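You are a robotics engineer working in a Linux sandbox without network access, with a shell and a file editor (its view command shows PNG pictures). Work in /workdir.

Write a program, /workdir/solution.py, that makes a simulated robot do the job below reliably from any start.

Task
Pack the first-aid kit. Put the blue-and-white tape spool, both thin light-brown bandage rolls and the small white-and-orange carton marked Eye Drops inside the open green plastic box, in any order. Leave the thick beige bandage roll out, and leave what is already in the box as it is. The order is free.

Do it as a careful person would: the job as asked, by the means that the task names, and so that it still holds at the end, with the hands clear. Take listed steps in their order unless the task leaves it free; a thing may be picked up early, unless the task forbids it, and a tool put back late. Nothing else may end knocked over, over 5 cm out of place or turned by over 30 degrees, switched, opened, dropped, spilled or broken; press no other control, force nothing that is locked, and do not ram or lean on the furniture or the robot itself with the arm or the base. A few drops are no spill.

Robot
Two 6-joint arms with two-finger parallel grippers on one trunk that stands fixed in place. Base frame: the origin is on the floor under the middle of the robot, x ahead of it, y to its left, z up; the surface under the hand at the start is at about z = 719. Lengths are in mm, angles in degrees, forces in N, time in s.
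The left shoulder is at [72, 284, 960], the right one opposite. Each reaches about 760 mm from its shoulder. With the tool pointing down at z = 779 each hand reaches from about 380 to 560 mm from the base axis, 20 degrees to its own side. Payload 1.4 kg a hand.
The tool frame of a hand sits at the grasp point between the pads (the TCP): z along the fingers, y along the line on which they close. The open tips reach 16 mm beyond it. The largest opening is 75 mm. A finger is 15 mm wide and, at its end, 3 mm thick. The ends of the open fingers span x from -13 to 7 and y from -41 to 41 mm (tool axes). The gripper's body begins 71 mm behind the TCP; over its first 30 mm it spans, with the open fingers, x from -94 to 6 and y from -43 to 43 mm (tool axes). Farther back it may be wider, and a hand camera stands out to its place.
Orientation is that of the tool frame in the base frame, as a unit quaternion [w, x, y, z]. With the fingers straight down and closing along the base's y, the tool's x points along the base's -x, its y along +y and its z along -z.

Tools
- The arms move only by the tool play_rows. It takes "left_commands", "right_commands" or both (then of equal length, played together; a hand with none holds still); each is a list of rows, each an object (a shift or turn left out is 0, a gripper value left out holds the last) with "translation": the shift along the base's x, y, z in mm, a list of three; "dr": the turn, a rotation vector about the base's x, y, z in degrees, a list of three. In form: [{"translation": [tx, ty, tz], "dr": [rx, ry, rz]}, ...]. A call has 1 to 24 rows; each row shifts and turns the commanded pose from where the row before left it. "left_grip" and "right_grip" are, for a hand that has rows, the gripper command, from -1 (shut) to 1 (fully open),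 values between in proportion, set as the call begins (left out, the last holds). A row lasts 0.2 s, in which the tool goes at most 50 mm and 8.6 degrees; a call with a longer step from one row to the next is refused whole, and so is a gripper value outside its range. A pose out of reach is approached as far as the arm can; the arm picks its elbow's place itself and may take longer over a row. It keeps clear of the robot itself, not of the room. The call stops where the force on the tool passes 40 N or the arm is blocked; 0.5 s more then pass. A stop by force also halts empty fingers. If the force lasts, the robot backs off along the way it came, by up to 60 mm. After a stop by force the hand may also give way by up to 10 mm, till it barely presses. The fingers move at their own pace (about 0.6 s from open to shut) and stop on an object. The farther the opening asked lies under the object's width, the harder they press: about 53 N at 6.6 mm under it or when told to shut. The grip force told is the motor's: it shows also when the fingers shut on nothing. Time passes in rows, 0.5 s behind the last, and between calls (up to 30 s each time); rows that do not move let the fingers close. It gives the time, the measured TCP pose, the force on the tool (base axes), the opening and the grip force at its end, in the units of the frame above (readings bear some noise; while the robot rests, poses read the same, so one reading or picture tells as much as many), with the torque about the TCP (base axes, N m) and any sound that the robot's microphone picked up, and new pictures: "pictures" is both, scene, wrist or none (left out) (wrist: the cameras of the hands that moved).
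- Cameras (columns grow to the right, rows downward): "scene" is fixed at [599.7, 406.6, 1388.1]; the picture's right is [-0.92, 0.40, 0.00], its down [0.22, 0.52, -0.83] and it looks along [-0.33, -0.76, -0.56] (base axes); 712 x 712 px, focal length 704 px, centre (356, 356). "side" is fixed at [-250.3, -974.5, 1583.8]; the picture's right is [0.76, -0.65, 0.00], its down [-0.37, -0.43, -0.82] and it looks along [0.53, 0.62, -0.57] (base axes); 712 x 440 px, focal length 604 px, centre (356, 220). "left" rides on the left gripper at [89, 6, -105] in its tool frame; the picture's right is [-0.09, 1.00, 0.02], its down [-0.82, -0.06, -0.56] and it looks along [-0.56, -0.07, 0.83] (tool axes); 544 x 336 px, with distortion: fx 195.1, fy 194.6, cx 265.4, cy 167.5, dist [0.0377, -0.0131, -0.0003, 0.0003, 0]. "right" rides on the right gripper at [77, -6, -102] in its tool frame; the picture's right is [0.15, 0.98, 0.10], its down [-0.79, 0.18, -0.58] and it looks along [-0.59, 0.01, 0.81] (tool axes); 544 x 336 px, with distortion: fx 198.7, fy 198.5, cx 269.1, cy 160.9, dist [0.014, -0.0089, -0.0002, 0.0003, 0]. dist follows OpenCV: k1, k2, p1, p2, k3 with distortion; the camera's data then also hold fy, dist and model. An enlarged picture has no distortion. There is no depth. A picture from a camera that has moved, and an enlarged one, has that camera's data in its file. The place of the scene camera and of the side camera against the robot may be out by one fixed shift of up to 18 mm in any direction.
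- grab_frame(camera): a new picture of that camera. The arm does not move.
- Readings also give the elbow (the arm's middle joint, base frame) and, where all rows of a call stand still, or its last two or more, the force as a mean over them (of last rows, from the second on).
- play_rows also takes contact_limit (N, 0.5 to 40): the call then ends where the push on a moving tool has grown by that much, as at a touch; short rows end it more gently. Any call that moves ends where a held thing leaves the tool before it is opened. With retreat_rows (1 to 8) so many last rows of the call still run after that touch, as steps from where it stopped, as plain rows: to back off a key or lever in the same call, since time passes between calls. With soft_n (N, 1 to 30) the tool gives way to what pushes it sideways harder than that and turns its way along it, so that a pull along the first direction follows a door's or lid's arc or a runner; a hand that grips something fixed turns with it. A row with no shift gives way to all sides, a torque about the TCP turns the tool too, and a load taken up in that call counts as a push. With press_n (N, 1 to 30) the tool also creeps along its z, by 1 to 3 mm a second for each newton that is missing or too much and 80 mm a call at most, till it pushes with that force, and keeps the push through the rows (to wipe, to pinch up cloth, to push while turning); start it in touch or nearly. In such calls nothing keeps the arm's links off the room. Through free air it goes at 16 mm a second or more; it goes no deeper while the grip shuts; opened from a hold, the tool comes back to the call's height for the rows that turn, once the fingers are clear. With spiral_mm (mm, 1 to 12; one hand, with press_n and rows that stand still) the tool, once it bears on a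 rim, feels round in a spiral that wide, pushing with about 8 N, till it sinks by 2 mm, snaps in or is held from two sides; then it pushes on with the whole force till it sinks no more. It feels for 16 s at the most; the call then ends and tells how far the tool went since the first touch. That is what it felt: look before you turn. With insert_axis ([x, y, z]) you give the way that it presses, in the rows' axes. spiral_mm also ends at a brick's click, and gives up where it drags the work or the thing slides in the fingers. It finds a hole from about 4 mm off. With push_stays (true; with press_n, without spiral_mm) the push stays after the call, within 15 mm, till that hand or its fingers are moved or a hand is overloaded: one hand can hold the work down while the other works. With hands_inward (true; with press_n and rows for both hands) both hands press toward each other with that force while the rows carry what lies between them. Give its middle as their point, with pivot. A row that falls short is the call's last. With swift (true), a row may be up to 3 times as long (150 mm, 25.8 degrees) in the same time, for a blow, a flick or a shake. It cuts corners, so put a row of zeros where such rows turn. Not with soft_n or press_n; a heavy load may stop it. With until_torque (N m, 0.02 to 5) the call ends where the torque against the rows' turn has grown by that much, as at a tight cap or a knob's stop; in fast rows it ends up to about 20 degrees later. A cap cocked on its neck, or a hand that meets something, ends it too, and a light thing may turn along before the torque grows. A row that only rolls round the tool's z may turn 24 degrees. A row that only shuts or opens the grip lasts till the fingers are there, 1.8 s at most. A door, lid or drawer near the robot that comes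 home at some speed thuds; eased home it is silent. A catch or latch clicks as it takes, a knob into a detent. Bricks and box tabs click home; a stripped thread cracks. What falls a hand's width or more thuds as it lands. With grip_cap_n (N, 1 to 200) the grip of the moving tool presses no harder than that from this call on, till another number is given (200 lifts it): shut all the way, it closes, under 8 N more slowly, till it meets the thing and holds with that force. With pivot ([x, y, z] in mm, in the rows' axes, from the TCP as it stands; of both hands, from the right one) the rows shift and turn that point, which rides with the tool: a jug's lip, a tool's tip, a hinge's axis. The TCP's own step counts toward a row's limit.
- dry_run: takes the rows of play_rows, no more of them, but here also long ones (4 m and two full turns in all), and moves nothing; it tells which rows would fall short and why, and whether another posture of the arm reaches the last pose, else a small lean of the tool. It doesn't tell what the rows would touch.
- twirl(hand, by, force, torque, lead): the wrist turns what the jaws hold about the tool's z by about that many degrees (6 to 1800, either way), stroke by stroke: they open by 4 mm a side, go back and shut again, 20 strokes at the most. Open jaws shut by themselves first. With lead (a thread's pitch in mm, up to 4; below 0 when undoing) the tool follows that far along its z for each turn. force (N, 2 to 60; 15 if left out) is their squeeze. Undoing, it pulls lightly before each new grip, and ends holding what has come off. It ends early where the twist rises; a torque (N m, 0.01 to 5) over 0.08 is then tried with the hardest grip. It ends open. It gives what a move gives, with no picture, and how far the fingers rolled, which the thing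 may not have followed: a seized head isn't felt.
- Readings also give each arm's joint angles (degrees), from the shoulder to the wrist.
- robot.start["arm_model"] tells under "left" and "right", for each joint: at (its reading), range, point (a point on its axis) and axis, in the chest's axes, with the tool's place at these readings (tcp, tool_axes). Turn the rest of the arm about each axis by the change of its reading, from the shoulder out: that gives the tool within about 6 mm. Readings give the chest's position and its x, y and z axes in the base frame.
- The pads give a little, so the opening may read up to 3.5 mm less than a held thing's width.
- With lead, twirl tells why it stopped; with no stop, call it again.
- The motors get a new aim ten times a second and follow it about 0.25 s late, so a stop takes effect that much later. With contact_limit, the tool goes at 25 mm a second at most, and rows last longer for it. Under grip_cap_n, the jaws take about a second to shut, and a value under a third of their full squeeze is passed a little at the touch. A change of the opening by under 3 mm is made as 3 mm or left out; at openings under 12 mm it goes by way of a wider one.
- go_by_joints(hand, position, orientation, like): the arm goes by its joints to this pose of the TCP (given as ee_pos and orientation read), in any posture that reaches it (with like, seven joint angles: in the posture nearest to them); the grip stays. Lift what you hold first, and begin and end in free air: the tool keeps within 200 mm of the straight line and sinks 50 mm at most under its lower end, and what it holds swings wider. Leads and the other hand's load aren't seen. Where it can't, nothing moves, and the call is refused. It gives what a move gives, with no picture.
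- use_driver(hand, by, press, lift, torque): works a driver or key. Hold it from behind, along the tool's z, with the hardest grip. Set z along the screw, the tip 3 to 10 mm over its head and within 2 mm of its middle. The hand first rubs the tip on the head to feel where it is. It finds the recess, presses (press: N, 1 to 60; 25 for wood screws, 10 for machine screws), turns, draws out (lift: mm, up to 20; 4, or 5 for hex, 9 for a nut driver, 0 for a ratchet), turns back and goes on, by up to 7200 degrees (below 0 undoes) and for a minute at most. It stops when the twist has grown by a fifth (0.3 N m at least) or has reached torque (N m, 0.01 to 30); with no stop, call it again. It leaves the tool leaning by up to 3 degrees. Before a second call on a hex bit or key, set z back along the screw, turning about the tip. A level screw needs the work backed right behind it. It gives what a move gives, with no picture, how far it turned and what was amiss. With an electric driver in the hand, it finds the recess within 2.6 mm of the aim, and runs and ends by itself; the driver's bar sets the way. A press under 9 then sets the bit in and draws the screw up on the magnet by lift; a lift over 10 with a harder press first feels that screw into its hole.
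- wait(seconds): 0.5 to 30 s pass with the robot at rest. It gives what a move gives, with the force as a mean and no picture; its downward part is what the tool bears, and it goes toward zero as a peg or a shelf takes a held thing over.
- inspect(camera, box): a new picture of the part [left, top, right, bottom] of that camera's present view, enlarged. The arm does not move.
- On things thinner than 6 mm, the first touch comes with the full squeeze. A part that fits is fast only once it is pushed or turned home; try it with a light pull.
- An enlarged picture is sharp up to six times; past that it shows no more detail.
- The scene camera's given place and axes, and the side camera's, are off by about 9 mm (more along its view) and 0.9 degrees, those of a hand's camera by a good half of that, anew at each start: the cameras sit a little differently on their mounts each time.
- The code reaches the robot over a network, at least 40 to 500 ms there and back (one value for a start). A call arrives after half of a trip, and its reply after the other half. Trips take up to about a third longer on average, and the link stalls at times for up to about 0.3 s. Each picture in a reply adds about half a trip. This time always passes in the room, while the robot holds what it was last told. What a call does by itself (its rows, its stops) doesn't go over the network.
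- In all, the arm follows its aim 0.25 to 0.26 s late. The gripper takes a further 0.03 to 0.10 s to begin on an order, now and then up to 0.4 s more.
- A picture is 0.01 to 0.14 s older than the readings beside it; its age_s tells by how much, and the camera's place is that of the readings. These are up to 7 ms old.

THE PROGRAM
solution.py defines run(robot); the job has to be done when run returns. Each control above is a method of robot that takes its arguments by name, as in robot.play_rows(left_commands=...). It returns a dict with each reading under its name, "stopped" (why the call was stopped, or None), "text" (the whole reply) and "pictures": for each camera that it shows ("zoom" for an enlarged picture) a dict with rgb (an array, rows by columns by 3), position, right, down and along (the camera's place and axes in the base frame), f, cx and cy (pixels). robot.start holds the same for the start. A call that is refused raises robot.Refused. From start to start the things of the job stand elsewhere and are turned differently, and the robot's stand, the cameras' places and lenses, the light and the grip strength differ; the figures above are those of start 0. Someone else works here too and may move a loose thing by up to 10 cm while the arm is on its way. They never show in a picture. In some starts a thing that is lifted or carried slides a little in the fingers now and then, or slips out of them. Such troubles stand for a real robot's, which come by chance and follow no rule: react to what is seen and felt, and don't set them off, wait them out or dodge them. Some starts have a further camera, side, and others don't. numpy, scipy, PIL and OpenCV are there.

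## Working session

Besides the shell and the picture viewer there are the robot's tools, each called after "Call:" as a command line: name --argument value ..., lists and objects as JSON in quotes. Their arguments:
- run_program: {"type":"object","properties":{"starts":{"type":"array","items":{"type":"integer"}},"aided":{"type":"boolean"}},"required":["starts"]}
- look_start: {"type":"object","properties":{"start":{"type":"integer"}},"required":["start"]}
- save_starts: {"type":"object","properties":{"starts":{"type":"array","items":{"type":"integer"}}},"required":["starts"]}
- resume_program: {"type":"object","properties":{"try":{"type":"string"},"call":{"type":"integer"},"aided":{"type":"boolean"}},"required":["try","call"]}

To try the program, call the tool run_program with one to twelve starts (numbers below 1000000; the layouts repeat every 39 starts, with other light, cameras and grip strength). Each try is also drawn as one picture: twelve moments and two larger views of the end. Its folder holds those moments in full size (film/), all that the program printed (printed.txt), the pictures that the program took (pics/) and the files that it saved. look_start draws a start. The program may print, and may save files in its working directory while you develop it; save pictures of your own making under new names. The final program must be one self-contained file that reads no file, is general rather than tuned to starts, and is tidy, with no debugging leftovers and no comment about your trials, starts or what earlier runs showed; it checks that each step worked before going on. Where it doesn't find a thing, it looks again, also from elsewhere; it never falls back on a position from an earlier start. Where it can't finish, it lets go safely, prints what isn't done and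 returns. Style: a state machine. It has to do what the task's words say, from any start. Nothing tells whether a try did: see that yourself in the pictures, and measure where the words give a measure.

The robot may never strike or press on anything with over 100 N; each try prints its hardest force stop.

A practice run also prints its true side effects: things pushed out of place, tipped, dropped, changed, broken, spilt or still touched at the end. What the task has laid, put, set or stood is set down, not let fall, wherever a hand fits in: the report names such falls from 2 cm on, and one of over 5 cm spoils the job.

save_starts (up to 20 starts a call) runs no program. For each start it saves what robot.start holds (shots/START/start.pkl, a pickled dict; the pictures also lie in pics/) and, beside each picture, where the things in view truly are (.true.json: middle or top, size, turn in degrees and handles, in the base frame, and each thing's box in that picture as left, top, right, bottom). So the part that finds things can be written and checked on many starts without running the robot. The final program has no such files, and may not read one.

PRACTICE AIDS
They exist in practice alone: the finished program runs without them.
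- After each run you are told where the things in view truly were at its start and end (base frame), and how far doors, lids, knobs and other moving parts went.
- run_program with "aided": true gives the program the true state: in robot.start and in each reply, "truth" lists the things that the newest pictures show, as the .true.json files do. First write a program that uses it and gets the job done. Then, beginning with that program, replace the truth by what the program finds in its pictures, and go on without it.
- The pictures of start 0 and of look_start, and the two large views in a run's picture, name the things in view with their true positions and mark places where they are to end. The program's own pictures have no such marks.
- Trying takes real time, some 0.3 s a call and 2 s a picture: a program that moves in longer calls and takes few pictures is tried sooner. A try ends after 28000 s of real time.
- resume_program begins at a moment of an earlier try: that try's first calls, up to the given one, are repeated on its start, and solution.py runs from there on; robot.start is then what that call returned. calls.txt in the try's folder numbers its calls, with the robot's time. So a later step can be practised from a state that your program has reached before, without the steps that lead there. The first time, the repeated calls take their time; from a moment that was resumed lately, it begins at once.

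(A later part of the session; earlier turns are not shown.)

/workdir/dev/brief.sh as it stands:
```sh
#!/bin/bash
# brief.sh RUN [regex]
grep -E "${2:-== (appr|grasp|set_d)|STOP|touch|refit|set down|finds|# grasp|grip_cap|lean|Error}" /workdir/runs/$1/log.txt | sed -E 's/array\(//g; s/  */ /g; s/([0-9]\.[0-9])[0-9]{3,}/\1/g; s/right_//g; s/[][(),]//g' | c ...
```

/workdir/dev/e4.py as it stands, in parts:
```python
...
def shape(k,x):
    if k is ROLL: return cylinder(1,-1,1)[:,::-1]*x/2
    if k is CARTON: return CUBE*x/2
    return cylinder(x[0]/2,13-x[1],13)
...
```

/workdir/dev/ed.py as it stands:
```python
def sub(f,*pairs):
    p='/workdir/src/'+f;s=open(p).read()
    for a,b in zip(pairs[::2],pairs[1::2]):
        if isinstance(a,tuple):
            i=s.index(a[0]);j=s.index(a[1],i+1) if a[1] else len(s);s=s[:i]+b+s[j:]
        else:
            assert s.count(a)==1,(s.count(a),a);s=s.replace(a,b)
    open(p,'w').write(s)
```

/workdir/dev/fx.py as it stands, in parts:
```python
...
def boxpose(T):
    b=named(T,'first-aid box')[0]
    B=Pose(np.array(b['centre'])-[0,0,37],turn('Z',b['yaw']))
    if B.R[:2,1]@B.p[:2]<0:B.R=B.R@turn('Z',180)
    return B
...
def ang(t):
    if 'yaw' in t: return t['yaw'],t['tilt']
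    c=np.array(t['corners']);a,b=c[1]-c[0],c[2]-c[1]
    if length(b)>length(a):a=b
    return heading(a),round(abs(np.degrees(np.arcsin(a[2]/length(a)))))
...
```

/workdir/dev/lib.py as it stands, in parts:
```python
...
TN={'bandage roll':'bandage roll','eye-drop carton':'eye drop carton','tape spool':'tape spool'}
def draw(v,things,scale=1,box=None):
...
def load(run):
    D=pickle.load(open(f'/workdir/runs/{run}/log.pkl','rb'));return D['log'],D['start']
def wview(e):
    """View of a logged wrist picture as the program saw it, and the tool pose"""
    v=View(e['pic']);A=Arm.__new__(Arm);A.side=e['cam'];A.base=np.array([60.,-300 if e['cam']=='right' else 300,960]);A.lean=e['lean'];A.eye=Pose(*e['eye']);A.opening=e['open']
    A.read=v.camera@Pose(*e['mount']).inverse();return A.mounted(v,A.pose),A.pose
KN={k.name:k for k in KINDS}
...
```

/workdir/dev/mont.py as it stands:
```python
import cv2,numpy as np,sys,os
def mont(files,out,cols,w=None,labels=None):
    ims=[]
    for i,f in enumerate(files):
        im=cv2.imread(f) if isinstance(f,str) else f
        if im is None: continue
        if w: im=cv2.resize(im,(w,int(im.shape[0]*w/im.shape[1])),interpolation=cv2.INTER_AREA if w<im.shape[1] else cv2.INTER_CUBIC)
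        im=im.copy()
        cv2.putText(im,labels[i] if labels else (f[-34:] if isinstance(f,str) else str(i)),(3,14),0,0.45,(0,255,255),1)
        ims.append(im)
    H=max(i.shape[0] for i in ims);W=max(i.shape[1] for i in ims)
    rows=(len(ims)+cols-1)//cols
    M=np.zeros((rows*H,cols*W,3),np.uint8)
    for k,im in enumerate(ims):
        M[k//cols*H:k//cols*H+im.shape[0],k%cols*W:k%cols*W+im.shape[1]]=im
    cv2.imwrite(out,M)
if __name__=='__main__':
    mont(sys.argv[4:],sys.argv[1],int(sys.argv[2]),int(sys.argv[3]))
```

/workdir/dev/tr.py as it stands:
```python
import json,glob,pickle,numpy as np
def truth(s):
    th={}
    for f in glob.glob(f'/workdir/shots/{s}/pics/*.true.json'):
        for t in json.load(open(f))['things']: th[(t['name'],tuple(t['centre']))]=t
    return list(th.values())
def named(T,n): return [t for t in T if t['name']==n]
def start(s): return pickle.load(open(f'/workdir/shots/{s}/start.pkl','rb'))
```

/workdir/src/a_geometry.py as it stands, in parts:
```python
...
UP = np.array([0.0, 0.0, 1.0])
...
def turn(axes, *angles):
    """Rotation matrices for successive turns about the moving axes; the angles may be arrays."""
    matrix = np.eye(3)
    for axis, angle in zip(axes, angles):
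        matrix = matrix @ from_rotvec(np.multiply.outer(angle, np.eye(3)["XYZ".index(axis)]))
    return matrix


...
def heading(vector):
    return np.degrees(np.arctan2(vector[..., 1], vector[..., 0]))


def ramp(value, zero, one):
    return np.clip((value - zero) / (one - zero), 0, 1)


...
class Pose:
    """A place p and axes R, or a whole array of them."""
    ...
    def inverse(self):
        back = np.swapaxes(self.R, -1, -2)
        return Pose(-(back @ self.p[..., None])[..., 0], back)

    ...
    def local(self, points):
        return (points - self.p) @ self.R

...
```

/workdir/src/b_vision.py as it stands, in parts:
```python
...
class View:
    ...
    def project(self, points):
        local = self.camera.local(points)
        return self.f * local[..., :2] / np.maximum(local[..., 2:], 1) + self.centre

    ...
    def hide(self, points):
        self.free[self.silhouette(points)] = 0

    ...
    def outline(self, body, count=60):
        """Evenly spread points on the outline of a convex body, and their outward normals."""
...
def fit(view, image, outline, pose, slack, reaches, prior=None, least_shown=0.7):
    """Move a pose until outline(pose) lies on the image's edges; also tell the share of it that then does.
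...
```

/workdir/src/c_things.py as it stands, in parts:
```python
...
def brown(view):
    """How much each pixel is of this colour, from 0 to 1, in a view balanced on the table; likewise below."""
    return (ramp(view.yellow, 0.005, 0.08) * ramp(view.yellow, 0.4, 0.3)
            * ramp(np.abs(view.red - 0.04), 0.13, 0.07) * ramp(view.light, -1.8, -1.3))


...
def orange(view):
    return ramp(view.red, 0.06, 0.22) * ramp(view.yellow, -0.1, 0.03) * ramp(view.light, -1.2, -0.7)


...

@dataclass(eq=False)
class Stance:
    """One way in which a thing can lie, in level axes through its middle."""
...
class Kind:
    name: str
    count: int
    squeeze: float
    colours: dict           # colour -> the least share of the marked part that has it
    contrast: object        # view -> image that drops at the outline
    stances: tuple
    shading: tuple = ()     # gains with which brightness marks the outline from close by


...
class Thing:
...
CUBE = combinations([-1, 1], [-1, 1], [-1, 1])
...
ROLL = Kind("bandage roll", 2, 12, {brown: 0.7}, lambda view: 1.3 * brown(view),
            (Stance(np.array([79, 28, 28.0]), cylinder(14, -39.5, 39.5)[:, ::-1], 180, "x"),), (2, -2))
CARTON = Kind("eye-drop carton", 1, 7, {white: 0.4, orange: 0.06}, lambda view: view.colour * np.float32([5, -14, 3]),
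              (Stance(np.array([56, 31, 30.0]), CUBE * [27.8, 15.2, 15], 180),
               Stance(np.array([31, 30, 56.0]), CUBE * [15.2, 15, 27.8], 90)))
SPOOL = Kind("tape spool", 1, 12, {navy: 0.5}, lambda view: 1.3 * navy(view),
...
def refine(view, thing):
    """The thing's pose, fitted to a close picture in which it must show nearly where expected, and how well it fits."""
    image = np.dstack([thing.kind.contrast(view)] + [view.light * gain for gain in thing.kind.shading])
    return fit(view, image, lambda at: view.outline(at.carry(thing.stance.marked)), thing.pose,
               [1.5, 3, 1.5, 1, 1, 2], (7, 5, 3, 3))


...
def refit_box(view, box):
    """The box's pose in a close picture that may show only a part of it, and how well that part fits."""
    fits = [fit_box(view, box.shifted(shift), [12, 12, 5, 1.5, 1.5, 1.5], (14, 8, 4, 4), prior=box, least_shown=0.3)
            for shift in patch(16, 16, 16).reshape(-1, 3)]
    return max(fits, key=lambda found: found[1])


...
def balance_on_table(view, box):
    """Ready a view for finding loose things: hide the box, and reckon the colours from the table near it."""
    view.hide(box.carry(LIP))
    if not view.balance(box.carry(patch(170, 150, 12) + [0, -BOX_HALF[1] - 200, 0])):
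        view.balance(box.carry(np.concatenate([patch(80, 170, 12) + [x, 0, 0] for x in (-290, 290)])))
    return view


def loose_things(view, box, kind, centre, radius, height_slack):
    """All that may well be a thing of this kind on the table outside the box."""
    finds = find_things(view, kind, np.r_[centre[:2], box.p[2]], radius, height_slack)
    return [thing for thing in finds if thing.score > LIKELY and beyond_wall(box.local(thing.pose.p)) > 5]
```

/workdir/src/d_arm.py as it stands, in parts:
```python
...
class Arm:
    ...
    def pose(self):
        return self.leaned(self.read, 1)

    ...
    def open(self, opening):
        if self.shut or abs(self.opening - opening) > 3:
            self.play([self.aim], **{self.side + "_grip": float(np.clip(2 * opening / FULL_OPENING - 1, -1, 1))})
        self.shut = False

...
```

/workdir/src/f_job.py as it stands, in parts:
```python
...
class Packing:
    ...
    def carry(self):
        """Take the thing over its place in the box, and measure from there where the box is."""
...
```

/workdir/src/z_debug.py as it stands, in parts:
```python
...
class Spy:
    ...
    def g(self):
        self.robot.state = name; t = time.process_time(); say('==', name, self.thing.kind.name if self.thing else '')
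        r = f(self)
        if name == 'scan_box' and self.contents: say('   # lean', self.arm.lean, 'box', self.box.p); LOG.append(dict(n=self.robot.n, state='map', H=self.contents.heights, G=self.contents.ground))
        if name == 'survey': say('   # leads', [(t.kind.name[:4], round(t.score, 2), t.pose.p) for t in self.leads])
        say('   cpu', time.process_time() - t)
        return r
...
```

```bash
cd /workdir/dev && for s in 48 57 82; do echo == $s; bash brief.sh 017_start$s '== (appr|aim|grasp).*eye|finds.*.e|# grasp|refine|at grasp' | grep -A9 -m1 'approach eye'; done; cat e49.py; cat ds.py | head -40
```

```text
== 48
== approach eye-drop carton
 # grasp 39 38 56.0 30.0  423.2 -184.0 751.0 166.0 -22.0 -57.0 325.0
 # finds 'e' 0.86  438.6 -148.5 723.8 160.0
 # grasp 45 39 56.0 30.0  436.9 -153.4 731.8 162.0 -20.0 -49.0 338.0
== approach eye-drop carton
 # grasp 38 45 56.0 30.0  436.9 -153.4 731.8 162.0 -20.0 -49.0 338.0
 # finds 'e' 0.86  439.0 -152.3 724.3 160.0 'e' 0.36  433.5 -175.7 747.0 20.0
 # grasp 45 38 56.0 30.0  437.2 -157.2 732.4 162.0 -20.0 -49.0 337.0
== aim eye-drop carton
 # refine 0.82 -3.4 2.6 3.7 -0.0 0.1 -0.1
== 57
== approach eye-drop carton
 # grasp 44 43 56.0 30.0  467.3 -127.5 748.7 159.0 23.0 46.0 366.0
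 # finds 'e' 0.87  491.1 -120.8 732.4 70.0
 # grasp 50 43 56.0 30.0  486.2 -119.0 740.4 159.0 23.0 46.0 386.0
== approach eye-drop carton
 # grasp 43 50 56.0 30.0  486.2 -119.0 740.4 159.0 23.0 46.0 386.0
 # finds 'e' 0.89  490.3 -123.1 732.5 69.0
 # grasp 50 43 56.0 30.0  485.4 -121.2 740.5 159.0 23.0 46.0 385.0
== aim eye-drop carton
 # refine 0.57 -1.1 2.2 0.1 -0.5 -0.2 -1.7
== 82
== approach eye-drop carton
 # grasp 42 39 56.0 35.0 459.8 -74.2 735.5 150.0 -20.0 -33.0 352.0
 # finds 'e' 0.86 468.3 -45.6 718.0 159.0 'e' 0.34 462.9 -72.0 742.4 34.0
 # grasp 48 39 56.0 35.0 466.3 -50.9 725.6 150.0 -20.0 -33.0 369.0
== approach eye-drop carton
 # grasp 39 48 56.0 35.0 466.3 -50.9 725.6 150.0 -20.0 -33.0 369.0
 # finds 'e' 0.91 468.3 -49.0 719.0 159.0
 # grasp 48 39 56.0 35.0 466.3 -54.3 726.6 151.0 -20.0 -34.0 368.0
== aim eye-drop carton
 # refine 0.75 -4.9 4.6 4.5 -0.2 -0.3 0.0
# in-hand fit of the held roll
from lib import *
from fx import *
ims=[];lab=[];A=[]
def samples(pats,kinds):
 for pat in pats:
  for d in sorted(glob.glob(f'../runs/{pat}_*')):
    D,S=load(d[8:])
    for e in D:
        if e.get('cam') and e['state']=='carry' and e.get('truth') and named(e['truth'],'first-aid box') and e['kind'][0] in kinds:
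            v,tool=wview(e);o=tool@Pose(*e['grip']).inverse();c=named(e['truth'],TN[e['kind']])
            if not c: continue
            tt=max(c,key=lambda t:t['centre'][2]);t=np.array(tt['centre'],float);fr=v.free.copy()
            v.hide(o.carry(1.2*CUBE*e['stance']/2));b,s=refit_box(v,Pose(*e['box']));v.free=fr
            if s>.8: yield f"{d[8:11]}/{d[17:]}/{e['n']}",v,o,o.local(b.carry(boxpose(e['truth']).local(t))),e,tt
if __name__=='__main__':
  for tag,v,o,off,e,tt in samples(sys.argv[1:],'b'):
    ims.append(draw(v,[Thing(ROLL,ROLL.stances[0],o)],2)[100:460,360:720]);lab.append(f"{off.round()} o{e['open']}");print(tag,e['open'],{k:x for k,x in tt.items() if k in('size','radius','length','diameter')})
  mont(ims,'/workdir/view/a.png',6,300,lab)
# data set of pictures with the true things: (tag, view, box, [true things], table z)
from lib import *
from fx import *
import os
def true_things(T):
    return [Thing(k,k.stances[0],Pose(np.array(t['centre'],float),turn('Z',ang(t)[0]))) for k in KINDS for t in named(T,TN[k.name])]
def hand(states=('approach',),runs='01[1-9]'):
    for d in sorted(glob.glob(f'../runs/{runs}_*')):
        D,S=load(d[8:])
        for e in D:
            if e.get('cam')=='right' and e['state'] in states and e.get('truth'):
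                v,tool=wview(e);B=Pose(*e['box']);balance_on_table(v,B)
                yield f"{d[8:11]}/{d[17:]}/{e['n']}",v,B,[t for t in true_things(e['truth']) if beyond_wall(B.local(t.pose.p))>5],e
def fixed(cams=('scene','side')):
    for s in list(range(20))+list(range(39,59)):
        S=start(s)
        for c in cams:
            v=View(S['pictures'][c]);B0=boxpose(truth(s));b,_=find_box(v,B0.p,100,[30,30,1,1,1,10]);b=b.level();balance_on_table(v,b)
            T=true_things(truth(s))
            for t in T:t.pose=t.pose.shifted(b.p-B0.p)
            yield f'{s}/{c}',v,b,T,None
```

```bash
cd /workdir/dev && cat > e52.py <<'E'
from lib import *
from fx import *
from ds import true_things
ims=[];lab=[]
for run in sys.argv[2:]:
    D,S=load(run)
    for e in D:
        if e.get('cam')=='right' and e['kind'] and e['kind'][0]==sys.argv[1] and e['state'] in('approach','aim','carry','set_down'):
            v,tool=wview(e);K=KN[e['kind']];o=Pose(*e['thing'])
            st=[s for s in (K.stances[0],K.stances[0].turned,K.stances[1]) if np.allclose(s.size,e['stance'])][0]
            if e['state'] in('carry','set_down'): o=tool@Pose(*e['grip']).inverse()
            c=named(e['truth'],TN[e['kind']])
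            print(run,e['n'],e['state'],'open',e['open'],'est',o.p,'true',[(t['centre'],t.get('size'),np.round(ang(t))) for t in c],'lean',e['lean'])
            ims.append(draw(v,[Thing(K,st,o)],1));lab.append(f"{run[9:]} {e['n']} {e['state']}")
mont(ims,'/workdir/view/a.png',3,None,lab)
E
python e52.py e 017_start82; bash brief.sh 017_start82 '.' 170 | grep -A22 -m1 'aim eye'
```

```text
017_start82 60 approach open 75.0 est [462.0 -69.0 727.9] true [([463.0, -67.0, 731.0], [56.0, 32.0, 30.0], array([-25.0,   0.0]))] lean [ 0.9  1.0  3.7]
017_start82 62 approach open 75.0 est [468.3 -45.6 718.0] true [([463.0, -67.0, 731.0], [56.0, 32.0, 30.0], array([-25.0,   0.0]))] lean [ 0.9  1.0  3.7]
017_start82 66 aim open 75.0 est [468.3 -49.0 719.0] true [([463.0, -67.0, 731.0], [56.0, 32.0, 30.0], array([-25.0,   0.0]))] lean [ 0.9  1.0  3.7]
017_start82 79 carry open 54.9 est [ 626.1 -350.3  853.5] true [([611.0, -368.0, 858.0], [56.0, 32.0, 30.0], array([-37.0,   2.0]))] lean [ 0.9  1.0  3.7]
017_start82 95 set_down open 54.9 est [ 628.7 -349.0  735.4] true [([614.0, -366.0, 741.0], [56.0, 32.0, 30.0], array([-36.0,   1.0]))] lean [ 0.9  1.0  3.7]
== aim eye-drop carton
 63 r t=131.0 n=8 p=464.9 -55.5 803.1 lag=-8.6 -5.4 54.8 F= 0.5 -1.1 1.8 o=75.0 g=0.1 
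 64 r t=132.2 n=3 p=462.9 -56.6 801.6 lag=-1.3 -0.0 -5.0 F=-0.7 -1.4 2.1 o=75.0 g=0.1 
 65 r t=134.2 n=7 p=463.4 -54.6 773.7 lag=-4.5 -3.0 21.9 F=-0.6 -0.6 2.0 o=75.0 g=0.1 
 66 picture right
 # refine 0.75 -4.9 4.6 4.5 -0.2 -0.3 0.0
 # grasp 39 48 56.0 35.0 472.3 -51.3 731.1 151.0 -20.0 -34.0 375.0
 cpu 0.13
== grasp eye-drop carton
 67 r t=135.7 n=3 p=467.9 -53.8 771.1 lag=-6.8 -2.2 -3.8 F=-6.5 -2.7 1.2 o=75.0 g=0.1 
 68 r t=137.1 n=4 p=469.1 -53.0 763.7 lag=-2.9 -1.5 4.0 F=-2.2 -0.3 1.6 o=75.0 g=0.0 
 69 r t=138.5 n=4 p=470.5 -51.2 755.1 lag=-2.0 -1.9 4.1 F=-1.0 -1.3 2.2 o=75.0 g=0.0 
 70 r t=139.9 n=4 p=471.1 -52.0 745.8 lag=-0.8 -0.2 4.9 F=-3.5 -1.7 2.3 o=75.0 g=0.1 
 71 r t=141.3 n=4 p=472.5 -50.9 737.3 lag=-1.2 -1.6 4.5 F=-2.6 -0.8 0.9 o=75.0 g=0.0 
 72 r t=142.5 n=3 p=472.6 -50.5 734.6 lag=-0.5 -1.5 -1.5 F=-1.2 -1.9 2.9 o=75.0 g=0.0 
 73 r t=143.7 n=3 p=472.7 -50.8 734.4 lag=-1.2 -1.7 -6.5 F=-2.3 -1.3 5.2 o=75.0 g=0.1 
 74 r t=144.9 n=3 p=472.7 -50.8 734.2 lag=-1.6 -2.5 -9.3 F=-1.2 -1.7 6.4 o=75.0 g=0.4 
 75 r t=146.1 n=3 p=472.5 -50.6 733.9 lag= -1.7 -2.9 -11.7 F=-6.0 -3.0 7.5 o=75.0 g=0.0 
 # at grasp 0.2 0.7 2.8
 76 r t=149.3 n=6 p=470.4 -49.7 733.3 lag= 0.3 -3.8 -13.6 F=-4.1 -3.2 6.6 o=54.9 g=9.8 grip_cap_n=7.00 grip=-1.00 
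 cpu 0.04
== carry eye-drop carton
 # set down 0.82  12.0 -15.0 27.0 180.0 0.0 0.0 162.0 -30.0 -59.0 491.0
```

View /workdir/view/a.png

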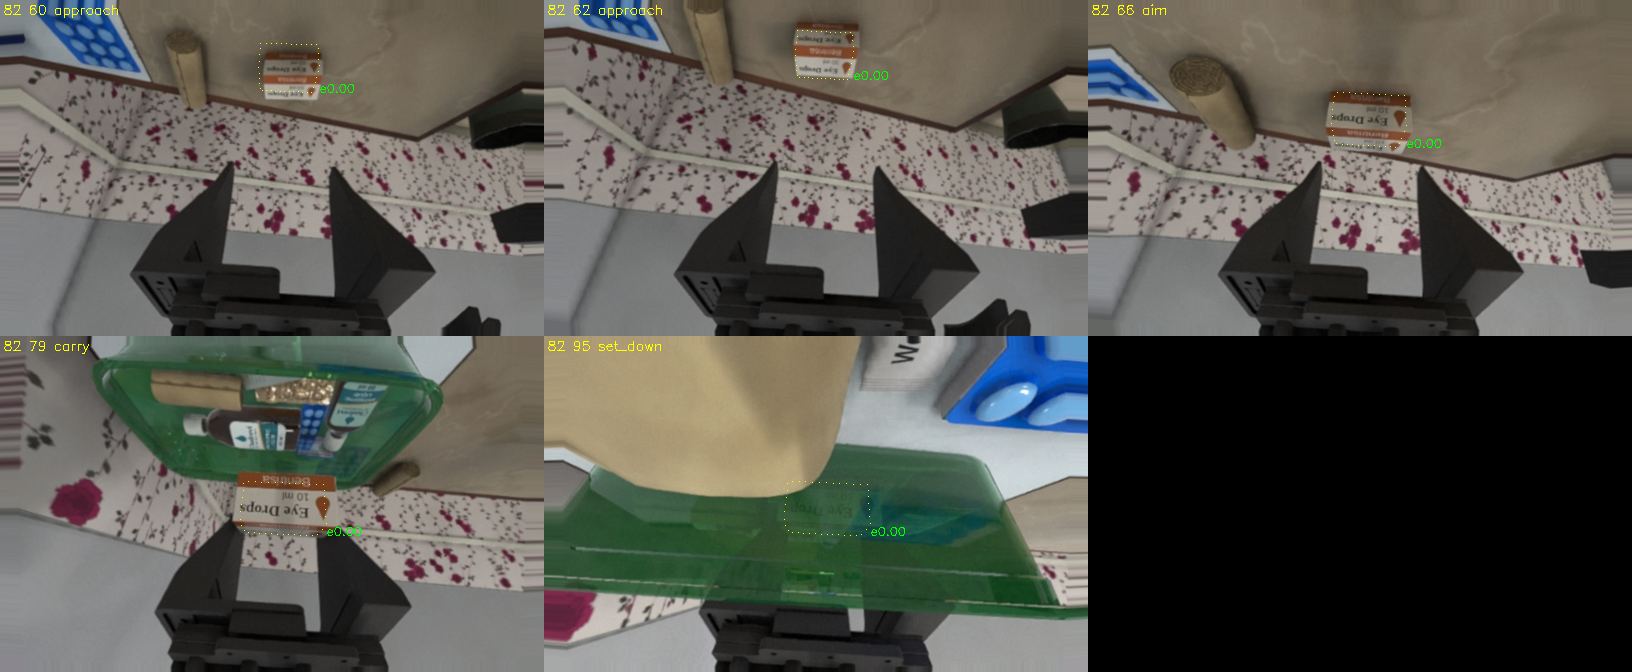

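```bash
cd /workdir/dev && cat > e53.py <<'E'
# aim estimates against where the thing then truly sat in the hand
from lib import *
from fx import *
import os
def data():
  if os.path.exists('aims.pkl'): R=pickle.load(open('aims.pkl','rb'))
  else: R={}
  for d in sorted(glob.glob('../runs/01[3-9]_*')+glob.glob('../runs/0[2-9]*')):
    if d in R or not os.path.exists(d+'/log.pkl'): continue
    D,S=load(d[8:]);aim=None;R[d]=[]
    for e in D:
        if e.get('cam') and e['state']=='approach': app=e
        if e.get('cam') and e['state']=='aim': aim=e
        if e['state']=='grasp' and 'q' in e: g=e
        if aim and e.get('cam') and e['state']=='carry' and e.get('truth') and named(e['truth'],'first-aid box'):
            v,tool=wview(e);o=tool@Pose(*e['grip']).inverse();c=named(e['truth'],TN[e['kind']])
            if not c: continue
            t=np.array(max(c,key=lambda t:t['centre'][2])['centre'],float)
            v.hide(o.carry(1.2*CUBE*e['stance']/2));b,s=refit_box(v,Pose(*e['box']))
            if s>.8: R[d].append((f"{d[8:11]}/{d[17:]}/{aim['n']}",app,aim,np.array(g['p'])+wview(aim)[1].R@tool.local(b.carry(boxpose(e['truth']).local(t)))))
            aim=None
  pickle.dump(R,open('aims.pkl','wb'));return sum(R.values(),[])
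def stance_of(e):
    K=KN[e['kind']];return [s for s in (K.stances[0],K.stances[0].turned,*K.stances[1:]) if np.allclose(s.size,e['stance'])][0]
if __name__=='__main__':
  A={k:[] for k in 'bet'};SL=(1.5,3,6,15)
  for tag,app,e,P in data():
    v,tool=wview(e);K=KN[e['kind']];B=Pose(*e['box']);balance_on_table(v,B);o=Pose(*e['thing']);st=stance_of(e)
    Z=turn('Z',-heading(np.cross(tool.R[:,1],UP)));image=np.dstack([K.contrast(v)]+[v.light*g for g in K.shading]);r=[Z@(o.p-P)]
    for sl in SL:
        p,s=fit(v,image,lambda at:v.outline(at.carry(st.marked)),o,[sl,max(sl,3),sl,1,1,2],(9,7,5,3,3));r.append(Z@(p.p-P))
    A[K.name[0]].append(r)
  for k,x in A.items():
    x=np.array(x)[...,[0,2]];print(k,len(x))
    for i in range(x.shape[1]): print('  ',('app',*SL)[i],np.median(x[:,i],0),'sd',x[:,i].std(0),'max',np.abs(x[:,i]).max(0))
E
time python e53.py
```

```text
b 81
   app [-3.0  6.7] sd [ 6.7  4.4] max [ 19.7  15.6]
   1.5 [-3.3  6.0] sd [ 6.6  3.9] max [ 18.2  14.9]
   3 [-3.8  5.7] sd [ 6.6  3.3] max [ 16.6  13.1]
   6 [-3.8  5.7] sd [ 7.1  3.6] max [ 23.5  17.3]
   15 [-3.8  5.6] sd [ 7.7  5.4] max [ 26.3  41.3]
e 41
   app [-1.9  4.5] sd [ 5.4  4.7] max [ 17.9  14.0]
   1.5 [-2.8  4.0] sd [ 6.3  3.5] max [ 21.3  10.7]
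   3 [-3.0  4.2] sd [ 6.8  3.7] max [ 21.8   9.9]
   6 [-3.0  4.2] sd [ 7.2  4.1] max [ 23.3  10.6]
   15 [-3.0  4.3] sd [ 7.8  6.2] max [ 23.6  24.5]
t 38
   app [-1.8 -0.1] sd [ 4.4  2.8] max [ 12.7   5.6]
   1.5 [ 0.6  0.4] sd [ 4.1  2.2] max [ 16.0   6.4]
   3 [ 1.2  0.4] sd [ 3.1  1.8] max [ 7.4  5.2]
   6 [ 2.4 -0.2] sd [ 3.0  1.8] max [ 7.6  4.4]
   15 [ 2.7 -0.4] sd [ 3.1  1.8] max [ 7.7  4.8]
real	0m17.647s
user	0m15.608s
sys	0m1.389s
```

```bash
cd /workdir/dev && cat > e54.py <<'E'
from e53 import *
ims=[];lab=[];R=[]
for tag,app,e,P in data():
    if e['kind'][0]!=sys.argv[1]: continue
    v,tool=wview(e);K=KN[e['kind']];B=Pose(*e['box']);balance_on_table(v,B);o=Pose(*e['thing']);st=stance_of(e)
    Z=turn('Z',-heading(np.cross(tool.R[:,1],UP)));image=np.dstack([K.contrast(v)]+[v.light*g for g in K.shading])
    p,s=fit(v,image,lambda at:v.outline(at.carry(st.marked)),o,[10,10,10,1,1,2],(9,7,5,3,3))
    err=Z@(p.p-P);c=v.project(p.p).astype(int)
    im=draw(v,[Thing(K,st,p,s)],3)
    for u in ((v.project(v.outline(Pose(P,p.R).carry(st.marked),40)[0])+.5)*3).astype(int): cv2.circle(im,tuple(u),1,(255,0,255),-1)
    im=cv2.getRectSubPix(im,(390,300),(float(c[0]*3),float(c[1]*3)));R.append((-abs(err[0]),im,f'{tag} {(Z@(o.p-P)).round().astype(int)}{err.round().astype(int)}'))
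R.sort(key=lambda r:r[0]);R=R[:12]
mont([r[1] for r in R],'/workdir/view/a.png',4,None,[r[2] for r in R])
E
python e54.py e
```

```text
(no output)
```

View /workdir/view/a.png

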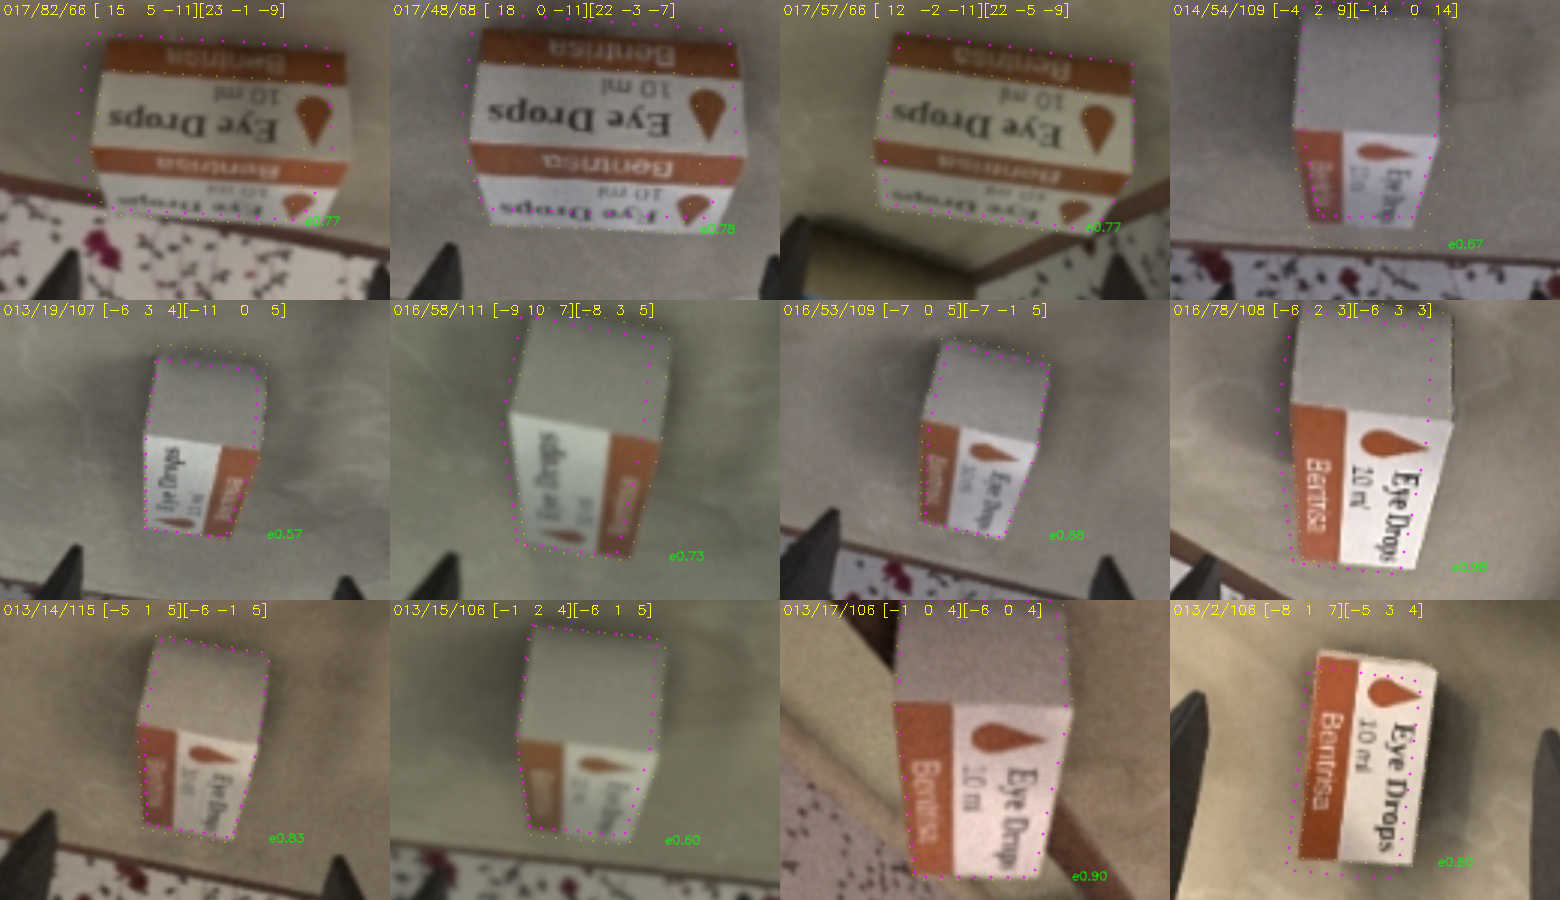

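```bash
cd /workdir/dev && cat e43.py; for w in approach sweep; do python e43.py e $w > /tmp/o_$w.txt & done; wait; for w in scene side; do python e43.py e $w > /tmp/o_$w.txt & done; wait; tail -n 4 /tmp/o_*.txt | cut -c1-400
```

```text
# summary of true/false scores: hand approach pictures and fixed cameras
from ds import *
def summary(name,tp,fp):
    tp.sort();fp.sort(reverse=True);f=lambda L:' '.join(f'{s:.2f}:{t}' for s,t in L)
    print(name,len(tp),'q10/50',np.percentile([x[0] for x in tp],[10,50]).round(2)*100,'| low',f(tp[:5]),'| false',f(fp[:5]),flush=True)
for src in sys.argv[2:]:
  R={K:([],[]) for K in KINDS if K.name[0] in sys.argv[1]}
  for tag,v,B,T,e in (fixed((src,)) if src in('scene','side') else hand((src,))):
    for K,(tp,fp) in R.items():
        if src=='approach' and e['kind']!=K.name:continue
        c,r=(B.carry(np.array([0,-170.,0])),450) if not e else (e['thing'][0],140) if src=='approach' else (wview(e)[1].carry(np.array([-60.,0,0])),260)
        F=loose_things(v,B,K,c,r,4 if e else 1);TT=[t for t in T if t.kind is K]
        for t in TT:
            if length((t.pose.p-c)[:2])<(45 if src=='approach' else r) and (src=='approach' or v.shows(t.pose.carry(t.stance.marked)[None]).mean()>.8):
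                f=[f for f in F if length((f.pose.p-t.pose.p)[:2])<30][:1];tp.append((f[0].score if f else 0,tag))
        fp+=[(f.score,tag) for f in F if all(length((f.pose.p-t.pose.p)[:2])>55 for t in TT)]
  for K,(tp,fp) in R.items(): summary(src+' '+K.name[0],tp,fp)
==> /tmp/o_approach.txt <==
approach e 66 q10/50 [ 84.0  93.0] | low 0.73:012/15/132 0.75:012/15/125 0.79:014/54/106 0.81:016/57/105 0.82:013/14/109 | false 

==> /tmp/o_scene.txt <==
scene e 40 q10/50 [ 78.0  89.0] | low 0.67:45/scene 0.73:0/scene 0.74:16/scene 0.77:5/scene 0.78:40/scene | false 0.60:42/scene 0.54:56/scene 0.53:15/scene 0.49:45/scene 0.49:16/scene

==> /tmp/o_side.txt <==
side e 40 q10/50 [ 63.0  84.0] | low 0.00:2/side 0.00:49/side 0.59:1/side 0.61:57/side 0.63:19/side | false 0.54:15/side 0.53:7/side 0.52:7/side 0.51:12/side 0.51:53/side

==> /tmp/o_sweep.txt <==
sweep e 8 q10/50 [ 71.0  82.0] | low 0.58:012/15/118 0.77:012/15/120 0.80:014/52/70 0.81:014/52/72 0.83:014/52/68 | false 
```

```bash
cd /workdir/dev && cat > e55.py <<'E'
from e53 import *
def o2(v): return ramp(v.red,.15,.45)*ramp(v.yellow,-.1,.03)
C={'old':CARTON.contrast,
 'max3':lambda v:np.maximum(v.colour*np.float32([5,-14,3]),(8*orange(v)-5)[...,None]),
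 'cap':lambda v:np.maximum(np.minimum(v.colour[...,1:]*np.float32([-14,3]),2),(5*o2(v)-3)[...,None]),
 'mix':lambda v:v.colour@np.float32([[5,14,2],[0,-14,0],[0,0,3]]),
 'mixcap':lambda v:np.minimum(v.colour@np.float32([[5,14,2],[0,-14,0],[0,0,3]]),2),
 'blend':lambda v:np.minimum(v.colour[...,1:]*np.float32([-14,3]),2)*(1-o2(v)[...,None])+2*o2(v)[...,None],
 'blend1':lambda v:np.minimum(v.colour[...,1:]*np.float32([-14,3]),2)*(1-orange(v)[...,None])+2*orange(v)[...,None],
 'blend3':lambda v:v.colour[...,1:]*np.float32([-14,3])*(1-o2(v)[...,None])+1.5*o2(v)[...,None],
}
X=[]
for tag,app,e,P in data():
    if e['kind'][0]!='e': continue
    v,tool=wview(e);B=Pose(*e['box']);balance_on_table(v,B);va=balance_on_table(wview(app)[0],B)
    X.append((tag,va,v,Pose(*e['thing']),P,B,turn('Z',-heading(np.cross(tool.R[:,1],UP)))))
for name in sys.argv[1:]:
    CARTON.contrast=C[name];R=[];S=[]
    for tag,va,v,o,P,B,Z in X:
        t=loose_things(va,B,CARTON,o.p,30,4)[0];r=[Z@(t.pose.p-P)];st=t.stance;image=CARTON.contrast(v);ss=[t.score]
        for sl in (1.5,4):
            p,s=fit(v,image,lambda at:v.outline(at.carry(st.marked)),t.pose,[sl,max(sl,3),sl,1,1,2],(7,5,3,3));r.append(Z@(p.p-P));ss.append(s)
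        R.append(r);S.append(ss)
    x=np.array(R)[...,[0,2]];print(name,'score',np.percentile(S,[0,10,50],axis=0).T.ravel().round(2)*100)
    for i in range(x.shape[1]): print('  ',np.median(x[:,i],0),'sd',x[:,i].std(0),'max',np.abs(x[:,i]).max(0))
E
python e55.py old max3 cap mix > /tmp/a.txt & python e55.py mixcap blend blend1 blend3 > /tmp/b.txt; wait; cat /tmp/a.txt /tmp/b.txt
```

```text
old score [ 78.0  86.0  94.0  46.0  63.0  87.0  48.0  65.0  85.0]
   [-2.0  4.8] sd [ 5.4  4.8] max [ 17.8  14.1]
   [-2.8  4.0] sd [ 6.6  4.1] max [ 22.8  11.1]
   [-3.2  4.3] sd [ 7.1  3.8] max [ 22.6   9.7]
max3 score [ 79.0  89.0  95.0  40.0  68.0  90.0  48.0  70.0  90.0]
   [-2.7  4.9] sd [ 3.0  3.0] max [  9.2  16.3]
   [-3.6  4.6] sd [ 2.8  2.7] max [  8.9  15.8]
   [-3.4  4.4] sd [ 2.9  2.4] max [ 10.3  12.7]
cap score [ 42.0  71.0  83.0  38.0  53.0  82.0  48.0  58.0  82.0]
   [-1.3  3.8] sd [ 3.1  2.4] max [  8.0  10.1]
   [-2.0  3.1] sd [ 2.8  2.1] max [ 7.8  8.9]
   [-1.9  3.4] sd [ 2.9  2.0] max [ 10.0   8.7]
mix score [ 62.0  79.0  90.0  45.0  58.0  87.0  49.0  62.0  87.0]
   [-2.7  5.0] sd [ 3.2  3.0] max [ 10.9  15.3]
   [-3.7  4.6] sd [ 3.0  2.6] max [ 10.8  15.0]
   [-3.5  4.5] sd [ 3.0  2.5] max [ 10.2  14.9]
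mixcap score [ 62.0  79.0  89.0  47.0  60.0  85.0  50.0  62.0  85.0]
   [-2.9  5.4] sd [ 3.3  3.0] max [ 10.8  15.3]
   [-3.8  4.9] sd [ 3.1  2.7] max [ 10.7  15.0]
   [-3.6  4.9] sd [ 3.1  2.5] max [ 10.5  15.1]
blend score [ 79.0  84.0  92.0  55.0  63.0  88.0  53.0  62.0  88.0]
   [-2.1  5.0] sd [ 2.8  2.3] max [  8.4  11.9]
   [-2.9  3.8] sd [ 2.4  2.0] max [ 8.3  9.9]
   [-2.8  3.9] sd [ 2.6  2.1] max [ 10.4   9.2]
blend1 score [ 80.0  88.0  94.0  60.0  72.0  90.0  60.0  72.0  93.0]
   [-2.8  5.0] sd [ 2.9  3.1] max [  9.0  16.4]
   [-4.0  4.7] sd [ 2.4  2.9] max [  8.9  15.9]
   [-3.8  4.4] sd [ 2.5  2.5] max [ 10.5  12.8]
blend3 score [ 67.0  80.0  91.0  48.0  63.0  87.0  52.0  63.0  87.0]
   [-2.3  4.9] sd [ 2.9  2.3] max [  8.4  11.8]
   [-3.0  3.9] sd [ 2.5  2.0] max [ 8.2  9.6]
   [-2.8  3.9] sd [ 2.6  2.1] max [ 10.2   9.0]
```

```bash
cd /workdir/dev && python - <<'E'
from ed import sub
sub('c_things.py','''@dataclass(eq=False)
class Stance:''','''def printed_card(view):
    """Two channels that are higher on white card, and on its orange print, than on the table: bluer and brighter."""
    ink = orange(view)[..., None] * ramp(view.red, 0.15, 0.45)[..., None]
    return np.minimum(view.colour[..., 1:] * np.float32([-14, 3]), 2) * (1 - ink) + 2 * ink


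@dataclass(eq=False)
class Stance:''','lambda view: view.colour * np.float32([5, -14, 3]),','printed_card,')
E
t(){ for w in approach sweep; do python e43.py e $w > /tmp/o_$w.txt & done; wait; for w in scene side; do python e43.py e $w > /tmp/o_$w.txt & done; wait; cat /tmp/o_*.txt | cut -c1-400; }; t
sed -i 's/ \* ramp(view.red, 0.15, 0.45)\[..., None\]//' ../src/c_things.py; t
```

```text
approach e 66 q10/50 [ 82.0  92.0] | low 0.74:012/15/132 0.78:017/82/62 0.79:014/54/106 0.80:016/57/105 0.80:012/15/125 | false 
scene e 40 q10/50 [ 65.0  84.0] | low 0.46:5/scene 0.49:48/scene 0.50:49/scene 0.64:47/scene 0.65:10/scene | false 0.66:5/scene 0.59:43/scene 0.55:56/scene 0.54:15/scene 0.54:14/scene
side e 40 q10/50 [ 55.0  76.0] | low 0.00:2/side 0.34:49/side 0.35:48/side 0.53:44/side 0.56:1/side | false 0.49:16/side 0.48:42/side 0.44:47/side 0.42:40/side 0.42:56/side
sweep e 8 q10/50 [ 76.0  82.0] | low 0.76:014/52/72 0.77:012/15/118 0.78:012/15/120 0.81:014/52/68 0.82:014/52/70 | false 0.47:017/80/126
approach e 66 q10/50 [ 83.0  95.0] | low 0.76:012/15/132 0.78:014/54/106 0.79:014/18/106 0.82:016/57/105 0.83:013/14/109 | false 0.54:017/48/61 0.46:017/48/63 0.43:017/82/60 0.43:011/6/102 0.40:017/82/62
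scene e 40 q10/50 [ 74.0  90.0] | low 0.64:0/scene 0.70:49/scene 0.72:48/scene 0.73:58/scene 0.74:5/scene | false 0.64:5/scene 0.62:43/scene 0.59:56/scene 0.57:0/scene 0.56:15/scene
side e 40 q10/50 [ 68.0  87.0] | low 0.00:2/side 0.61:19/side 0.62:1/side 0.67:49/side 0.68:57/side | false 0.64:46/side 0.64:0/side 0.61:10/side 0.56:17/side 0.54:15/side
sweep e 8 q10/50 [ 85.0  89.0] | low 0.84:012/15/118 0.85:014/52/72 0.86:012/15/120 0.89:014/52/68 0.89:014/52/70 | false 0.52:017/80/126 0.51:017/80/128 0.51:014/41/93 0.50:014/52/72 0.46:014/52/174
```

```bash
cd /workdir/dev && t(){ for w in approach sweep; do python e43.py e $w > /tmp/o_$w.txt & done; wait; for w in scene side; do python e43.py e $w > /tmp/o_$w.txt & done; wait; cat /tmp/o_*.txt | cut -c1-400; }
python - <<'E'
from ed import sub
sub('c_things.py',('    ink = ','\n\n\n@dataclass'),'    return np.maximum(view.colour * np.float32([5, -14, 3]), 8 * orange(view)[..., None] - 5)')
E
t
python - <<'E'
from ed import sub
sub('c_things.py','8 * orange(view)[..., None] - 5','4 * orange(view)[..., None] - 2.7')
E
t; python e55.py old
```

```text
approach e 66 q10/50 [ 84.0  95.0] | low 0.73:014/18/106 0.76:012/15/132 0.79:014/54/106 0.82:013/14/109 0.83:016/57/105 | false 0.48:017/48/61 0.45:017/48/63 0.45:017/82/62 0.44:011/6/102 0.43:017/82/60
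scene e 40 q10/50 [ 79.0  91.0] | low 0.66:0/scene 0.75:58/scene 0.76:5/scene 0.78:16/scene 0.79:48/scene | false 0.66:43/scene 0.63:0/scene 0.63:39/scene 0.60:42/scene 0.60:56/scene
side e 40 q10/50 [ 66.0  87.0] | low 0.00:2/side 0.61:49/side 0.63:1/side 0.64:19/side 0.66:57/side | false 0.66:39/side 0.64:0/side 0.63:46/side 0.61:7/side 0.59:17/side
sweep e 8 q10/50 [ 83.0  90.0] | low 0.83:014/52/72 0.84:012/15/118 0.86:012/15/120 0.88:014/52/70 0.91:014/52/68 | false 0.53:014/52/174 0.52:017/80/128 0.51:014/52/72 0.47:017/80/126 0.44:011/15/197
approach e 66 q10/50 [ 84.0  95.0] | low 0.76:012/15/132 0.79:014/54/106 0.81:014/18/106 0.82:016/57/105 0.82:013/14/109 | false 0.49:017/48/61 0.46:017/82/62 0.44:011/6/102 0.42:017/82/60 0.41:017/48/63
scene e 40 q10/50 [ 78.0  92.0] | low 0.67:0/scene 0.74:58/scene 0.74:48/scene 0.74:5/scene 0.78:15/scene | false 0.63:43/scene 0.60:42/scene 0.58:56/scene 0.58:0/scene 0.56:6/scene
side e 40 q10/50 [ 63.0  86.0] | low 0.00:2/side 0.57:49/side 0.63:1/side 0.63:57/side 0.63:19/side | false 0.64:39/side 0.62:46/side 0.61:0/side 0.59:17/side 0.58:5/side
sweep e 8 q10/50 [ 83.0  88.0] | low 0.83:014/52/72 0.83:012/15/118 0.85:012/15/120 0.86:014/52/70 0.90:014/52/68 | false 0.52:014/52/174 0.52:014/52/72 0.42:017/80/126 0.37:014/52/174 0.37:014/52/72
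old score [ 79.0  87.0  94.0  38.0  68.0  90.0  48.0  70.0  92.0]
   [-2.7  5.0] sd [ 3.0  3.0] max [  9.1  16.3]
   [-3.6  4.6] sd [ 2.8  2.7] max [  8.9  16.0]
   [-3.3  4.2] sd [ 2.9  2.5] max [ 10.3  13.7]
```

```bash
cd /workdir/dev && python - <<'E'
from ed import sub
sub('c_things.py',('def printed_card','\n\n\n@dataclass'),'''def printed_card(view):
    """Channels that drop from white card and its orange print to the table, but not from the one to the other."""
    ink = (orange(view) * ramp(view.red, 0.15, 0.45))[..., None]
    return np.minimum(view.colour[..., 1:] * np.float32([-14, 3]), 2) * (1 - ink) + 2 * ink


def shaded_brown(view):
    """Channels that drop from brown cloth to the table by its colour, and by its light and shade."""
    return np.dstack([1.3 * brown(view), 2 * view.light, -2 * view.light])''',
'printed_card,\n','lambda view: view.colour * np.float32([5, -14, 3]),\n',
'27.8], 90)))','27.8], 90)), printed_card)',
', (2, -2))',', shaded_brown)',
'    shading: tuple = ()     # gains with which brightness marks the outline from close by','    detail: object = None   # like contrast; less choosy, but more exact from close by',
'    image = np.dstack([thing.kind.contrast(view)] + [view.light * gain for gain in thing.kind.shading])\n','    image = (thing.kind.detail or thing.kind.contrast)(view)\n')
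E
cat > e56.py <<'E'
from e53 import *
for k in sys.argv[1]:
  X=[]
  for tag,app,e,P in data():
    if e['kind'][0]!=k: continue
    v,tool=wview(e);B=Pose(*e['box']);balance_on_table(v,B);K=KN[e['kind']]
    X.append((tag,v,(K.detail or K.contrast)(v),stance_of(e),Pose(*e['thing']),P,turn('Z',-heading(np.cross(tool.R[:,1],UP)))))
  for sl in (1.5,4):
    for reach in ((7,5,3,3),(10,7,5,3,3),(14,9,5,3,3)):
        R=[];S=[]
        for tag,v,im,st,o,P,Z in X:
            p,s=fit(v,im,lambda at:v.outline(at.carry(st.marked)),o,[sl,max(sl,3),min(sl,3),1,1,2],reach);R.append(Z@(p.p-P));S.append(s)
        x=np.array(R);print(k,sl,reach,np.median(x,0),'sd',x.std(0),'max',np.abs(x).max(0),'sup',np.percentile(S,[0,10,50])*100)
E
python e56.py ebt
```

```text
e 1.5 (7, 5, 3, 3) [-2.7  0.1  3.9] sd [ 5.3  1.8  4.4] max [ 16.9   4.4  11.6] sup [ 53.8  61.7  86.7]
e 1.5 (10, 7, 5, 3, 3) [-2.7  0.1  3.8] sd [ 5.7  1.8  3.3] max [ 20.0   4.0  10.7] sup [ 46.7  61.7  86.7]
e 1.5 (14, 9, 5, 3, 3) [-2.7  0.1  3.6] sd [ 5.6  1.8  3.3] max [ 19.1   4.0  10.7] sup [ 55.0  61.7  86.7]
e 4 (7, 5, 3, 3) [-2.8 -0.0  3.9] sd [ 4.9  1.7  3.8] max [ 18.4   4.2  12.4] sup [ 46.6  61.7  88.3]
e 4 (10, 7, 5, 3, 3) [-2.8 -0.0  3.9] sd [ 4.6  1.7  2.7] max [ 15.2   4.2   9.3] sup [ 53.3  63.3  88.3]
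e 4 (14, 9, 5, 3, 3) [-2.7 -0.0  3.9] sd [ 4.0  1.7  2.5] max [ 15.0   4.2   9.3] sup [ 53.3  63.3  86.7]
b 1.5 (7, 5, 3, 3) [-3.4 -0.1  6.2] sd [ 6.7  1.7  3.9] max [ 18.2   6.0  14.8] sup [ 10.0  53.3  76.7]
b 1.5 (10, 7, 5, 3, 3) [-3.3 -0.1  6.0] sd [ 6.6  2.2  3.8] max [ 18.2  12.7  14.6] sup [ 38.3  56.7  76.7]
b 1.5 (14, 9, 5, 3, 3) [-3.3 -0.1  6.0] sd [ 6.6  2.3  3.9] max [ 18.1  13.4  15.0] sup [ 38.3  55.0  76.7]
b 4 (7, 5, 3, 3) [-3.7 -0.2  6.1] sd [ 6.8  1.8  3.4] max [ 16.4   6.3  13.1] sup [ 15.0  58.3  78.3]
b 4 (10, 7, 5, 3, 3) [-3.9 -0.2  5.9] sd [ 6.7  2.3  3.4] max [ 16.5  13.3  13.1] sup [ 38.3  58.3  78.3]
b 4 (14, 9, 5, 3, 3) [-3.9 -0.2  6.0] sd [ 6.7  2.5  3.4] max [ 16.6  13.4  13.5] sup [ 38.3  58.3  78.3]
t 1.5 (7, 5, 3, 3) [ 0.6 -0.5  0.4] sd [ 4.1  2.3  2.2] max [ 16.1   6.5   6.4] sup [  66.7   93.1  100.0]
t 1.5 (10, 7, 5, 3, 3) [ 0.6 -0.5  0.4] sd [ 4.1  2.3  2.2] max [ 16.1   6.5   6.4] sup [  66.7   94.3  100.0]
t 1.5 (14, 9, 5, 3, 3) [ 0.6 -0.5  0.4] sd [ 4.1  2.3  2.2] max [ 16.0   6.4   6.4] sup [  66.7   94.3  100.0]
t 4 (7, 5, 3, 3) [ 1.9 -0.2  0.2] sd [ 3.0  2.4  1.8] max [ 7.6  6.5  4.5] sup [  66.7  100.0  100.0]
t 4 (10, 7, 5, 3, 3) [ 1.9 -0.2  0.2] sd [ 3.0  2.4  1.8] max [ 7.6  6.5  4.5] sup [  66.7  100.0  100.0]
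t 4 (14, 9, 5, 3, 3) [ 1.9 -0.2  0.2] sd [ 3.0  2.4  1.8] max [ 7.6  6.5  4.5] sup [  66.7  100.0  100.0]
```

```bash
cd /workdir/dev && cat > t.sh <<'E'
for w in approach sweep; do python e43.py $1 $w > /tmp/o_$w.txt & done; wait; for w in scene side; do python e43.py $1 $w > /tmp/o_$w.txt & done; wait; cat /tmp/o_*.txt | cut -c1-400
E
python - <<'E'
from ed import sub
sub('c_things.py','    return np.minimum(view.colour[..., 1:] * np.float32([-14, 3]), 2) * (1 - ink) + 2 * ink','    return np.dstack([5 * view.red, np.minimum(view.colour[..., 1:] * np.float32([-14, 3]), 2) * (1 - ink) + 2 * ink])',
'lambda view: view.colour * np.float32([5, -14, 3]),\n','printed_card,\n')
E
bash t.sh e; python e55.py old
```

```text
approach e 66 q10/50 [ 85.0  95.0] | low 0.76:012/15/132 0.79:014/54/106 0.82:016/57/105 0.82:012/15/125 0.82:013/14/109 | false 0.36:016/57/105 0.35:016/80/125 0.35:013/14/109
scene e 40 q10/50 [ 76.0  90.0] | low 0.74:0/scene 0.75:58/scene 0.76:48/scene 0.76:5/scene 0.76:16/scene | false 0.66:5/scene 0.62:43/scene 0.58:42/scene 0.57:15/scene 0.56:56/scene
side e 40 q10/50 [ 63.0  84.0] | low 0.00:2/side 0.54:49/side 0.61:1/side 0.61:57/side 0.63:19/side | false 0.64:39/side 0.59:7/side 0.59:46/side 0.56:47/side 0.55:0/side
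sweep e 8 q10/50 [ 80.0  85.0] | low 0.77:014/52/72 0.81:012/15/120 0.82:012/15/118 0.84:014/52/70 0.85:014/52/68 | false 0.47:017/80/124 0.47:011/15/152 0.38:014/52/174 0.35:014/52/72 0.33:017/80/126
old score [ 79.0  88.0  95.0  45.0  65.0  90.0  47.0  63.0  90.0]
   [-2.5  5.0] sd [ 3.0  2.3] max [  8.4  12.1]
   [-2.9  3.9] sd [ 2.8  2.0] max [ 8.3  9.6]
   [-2.9  4.0] sd [ 3.0  1.9] max [ 10.5   9.2]
```

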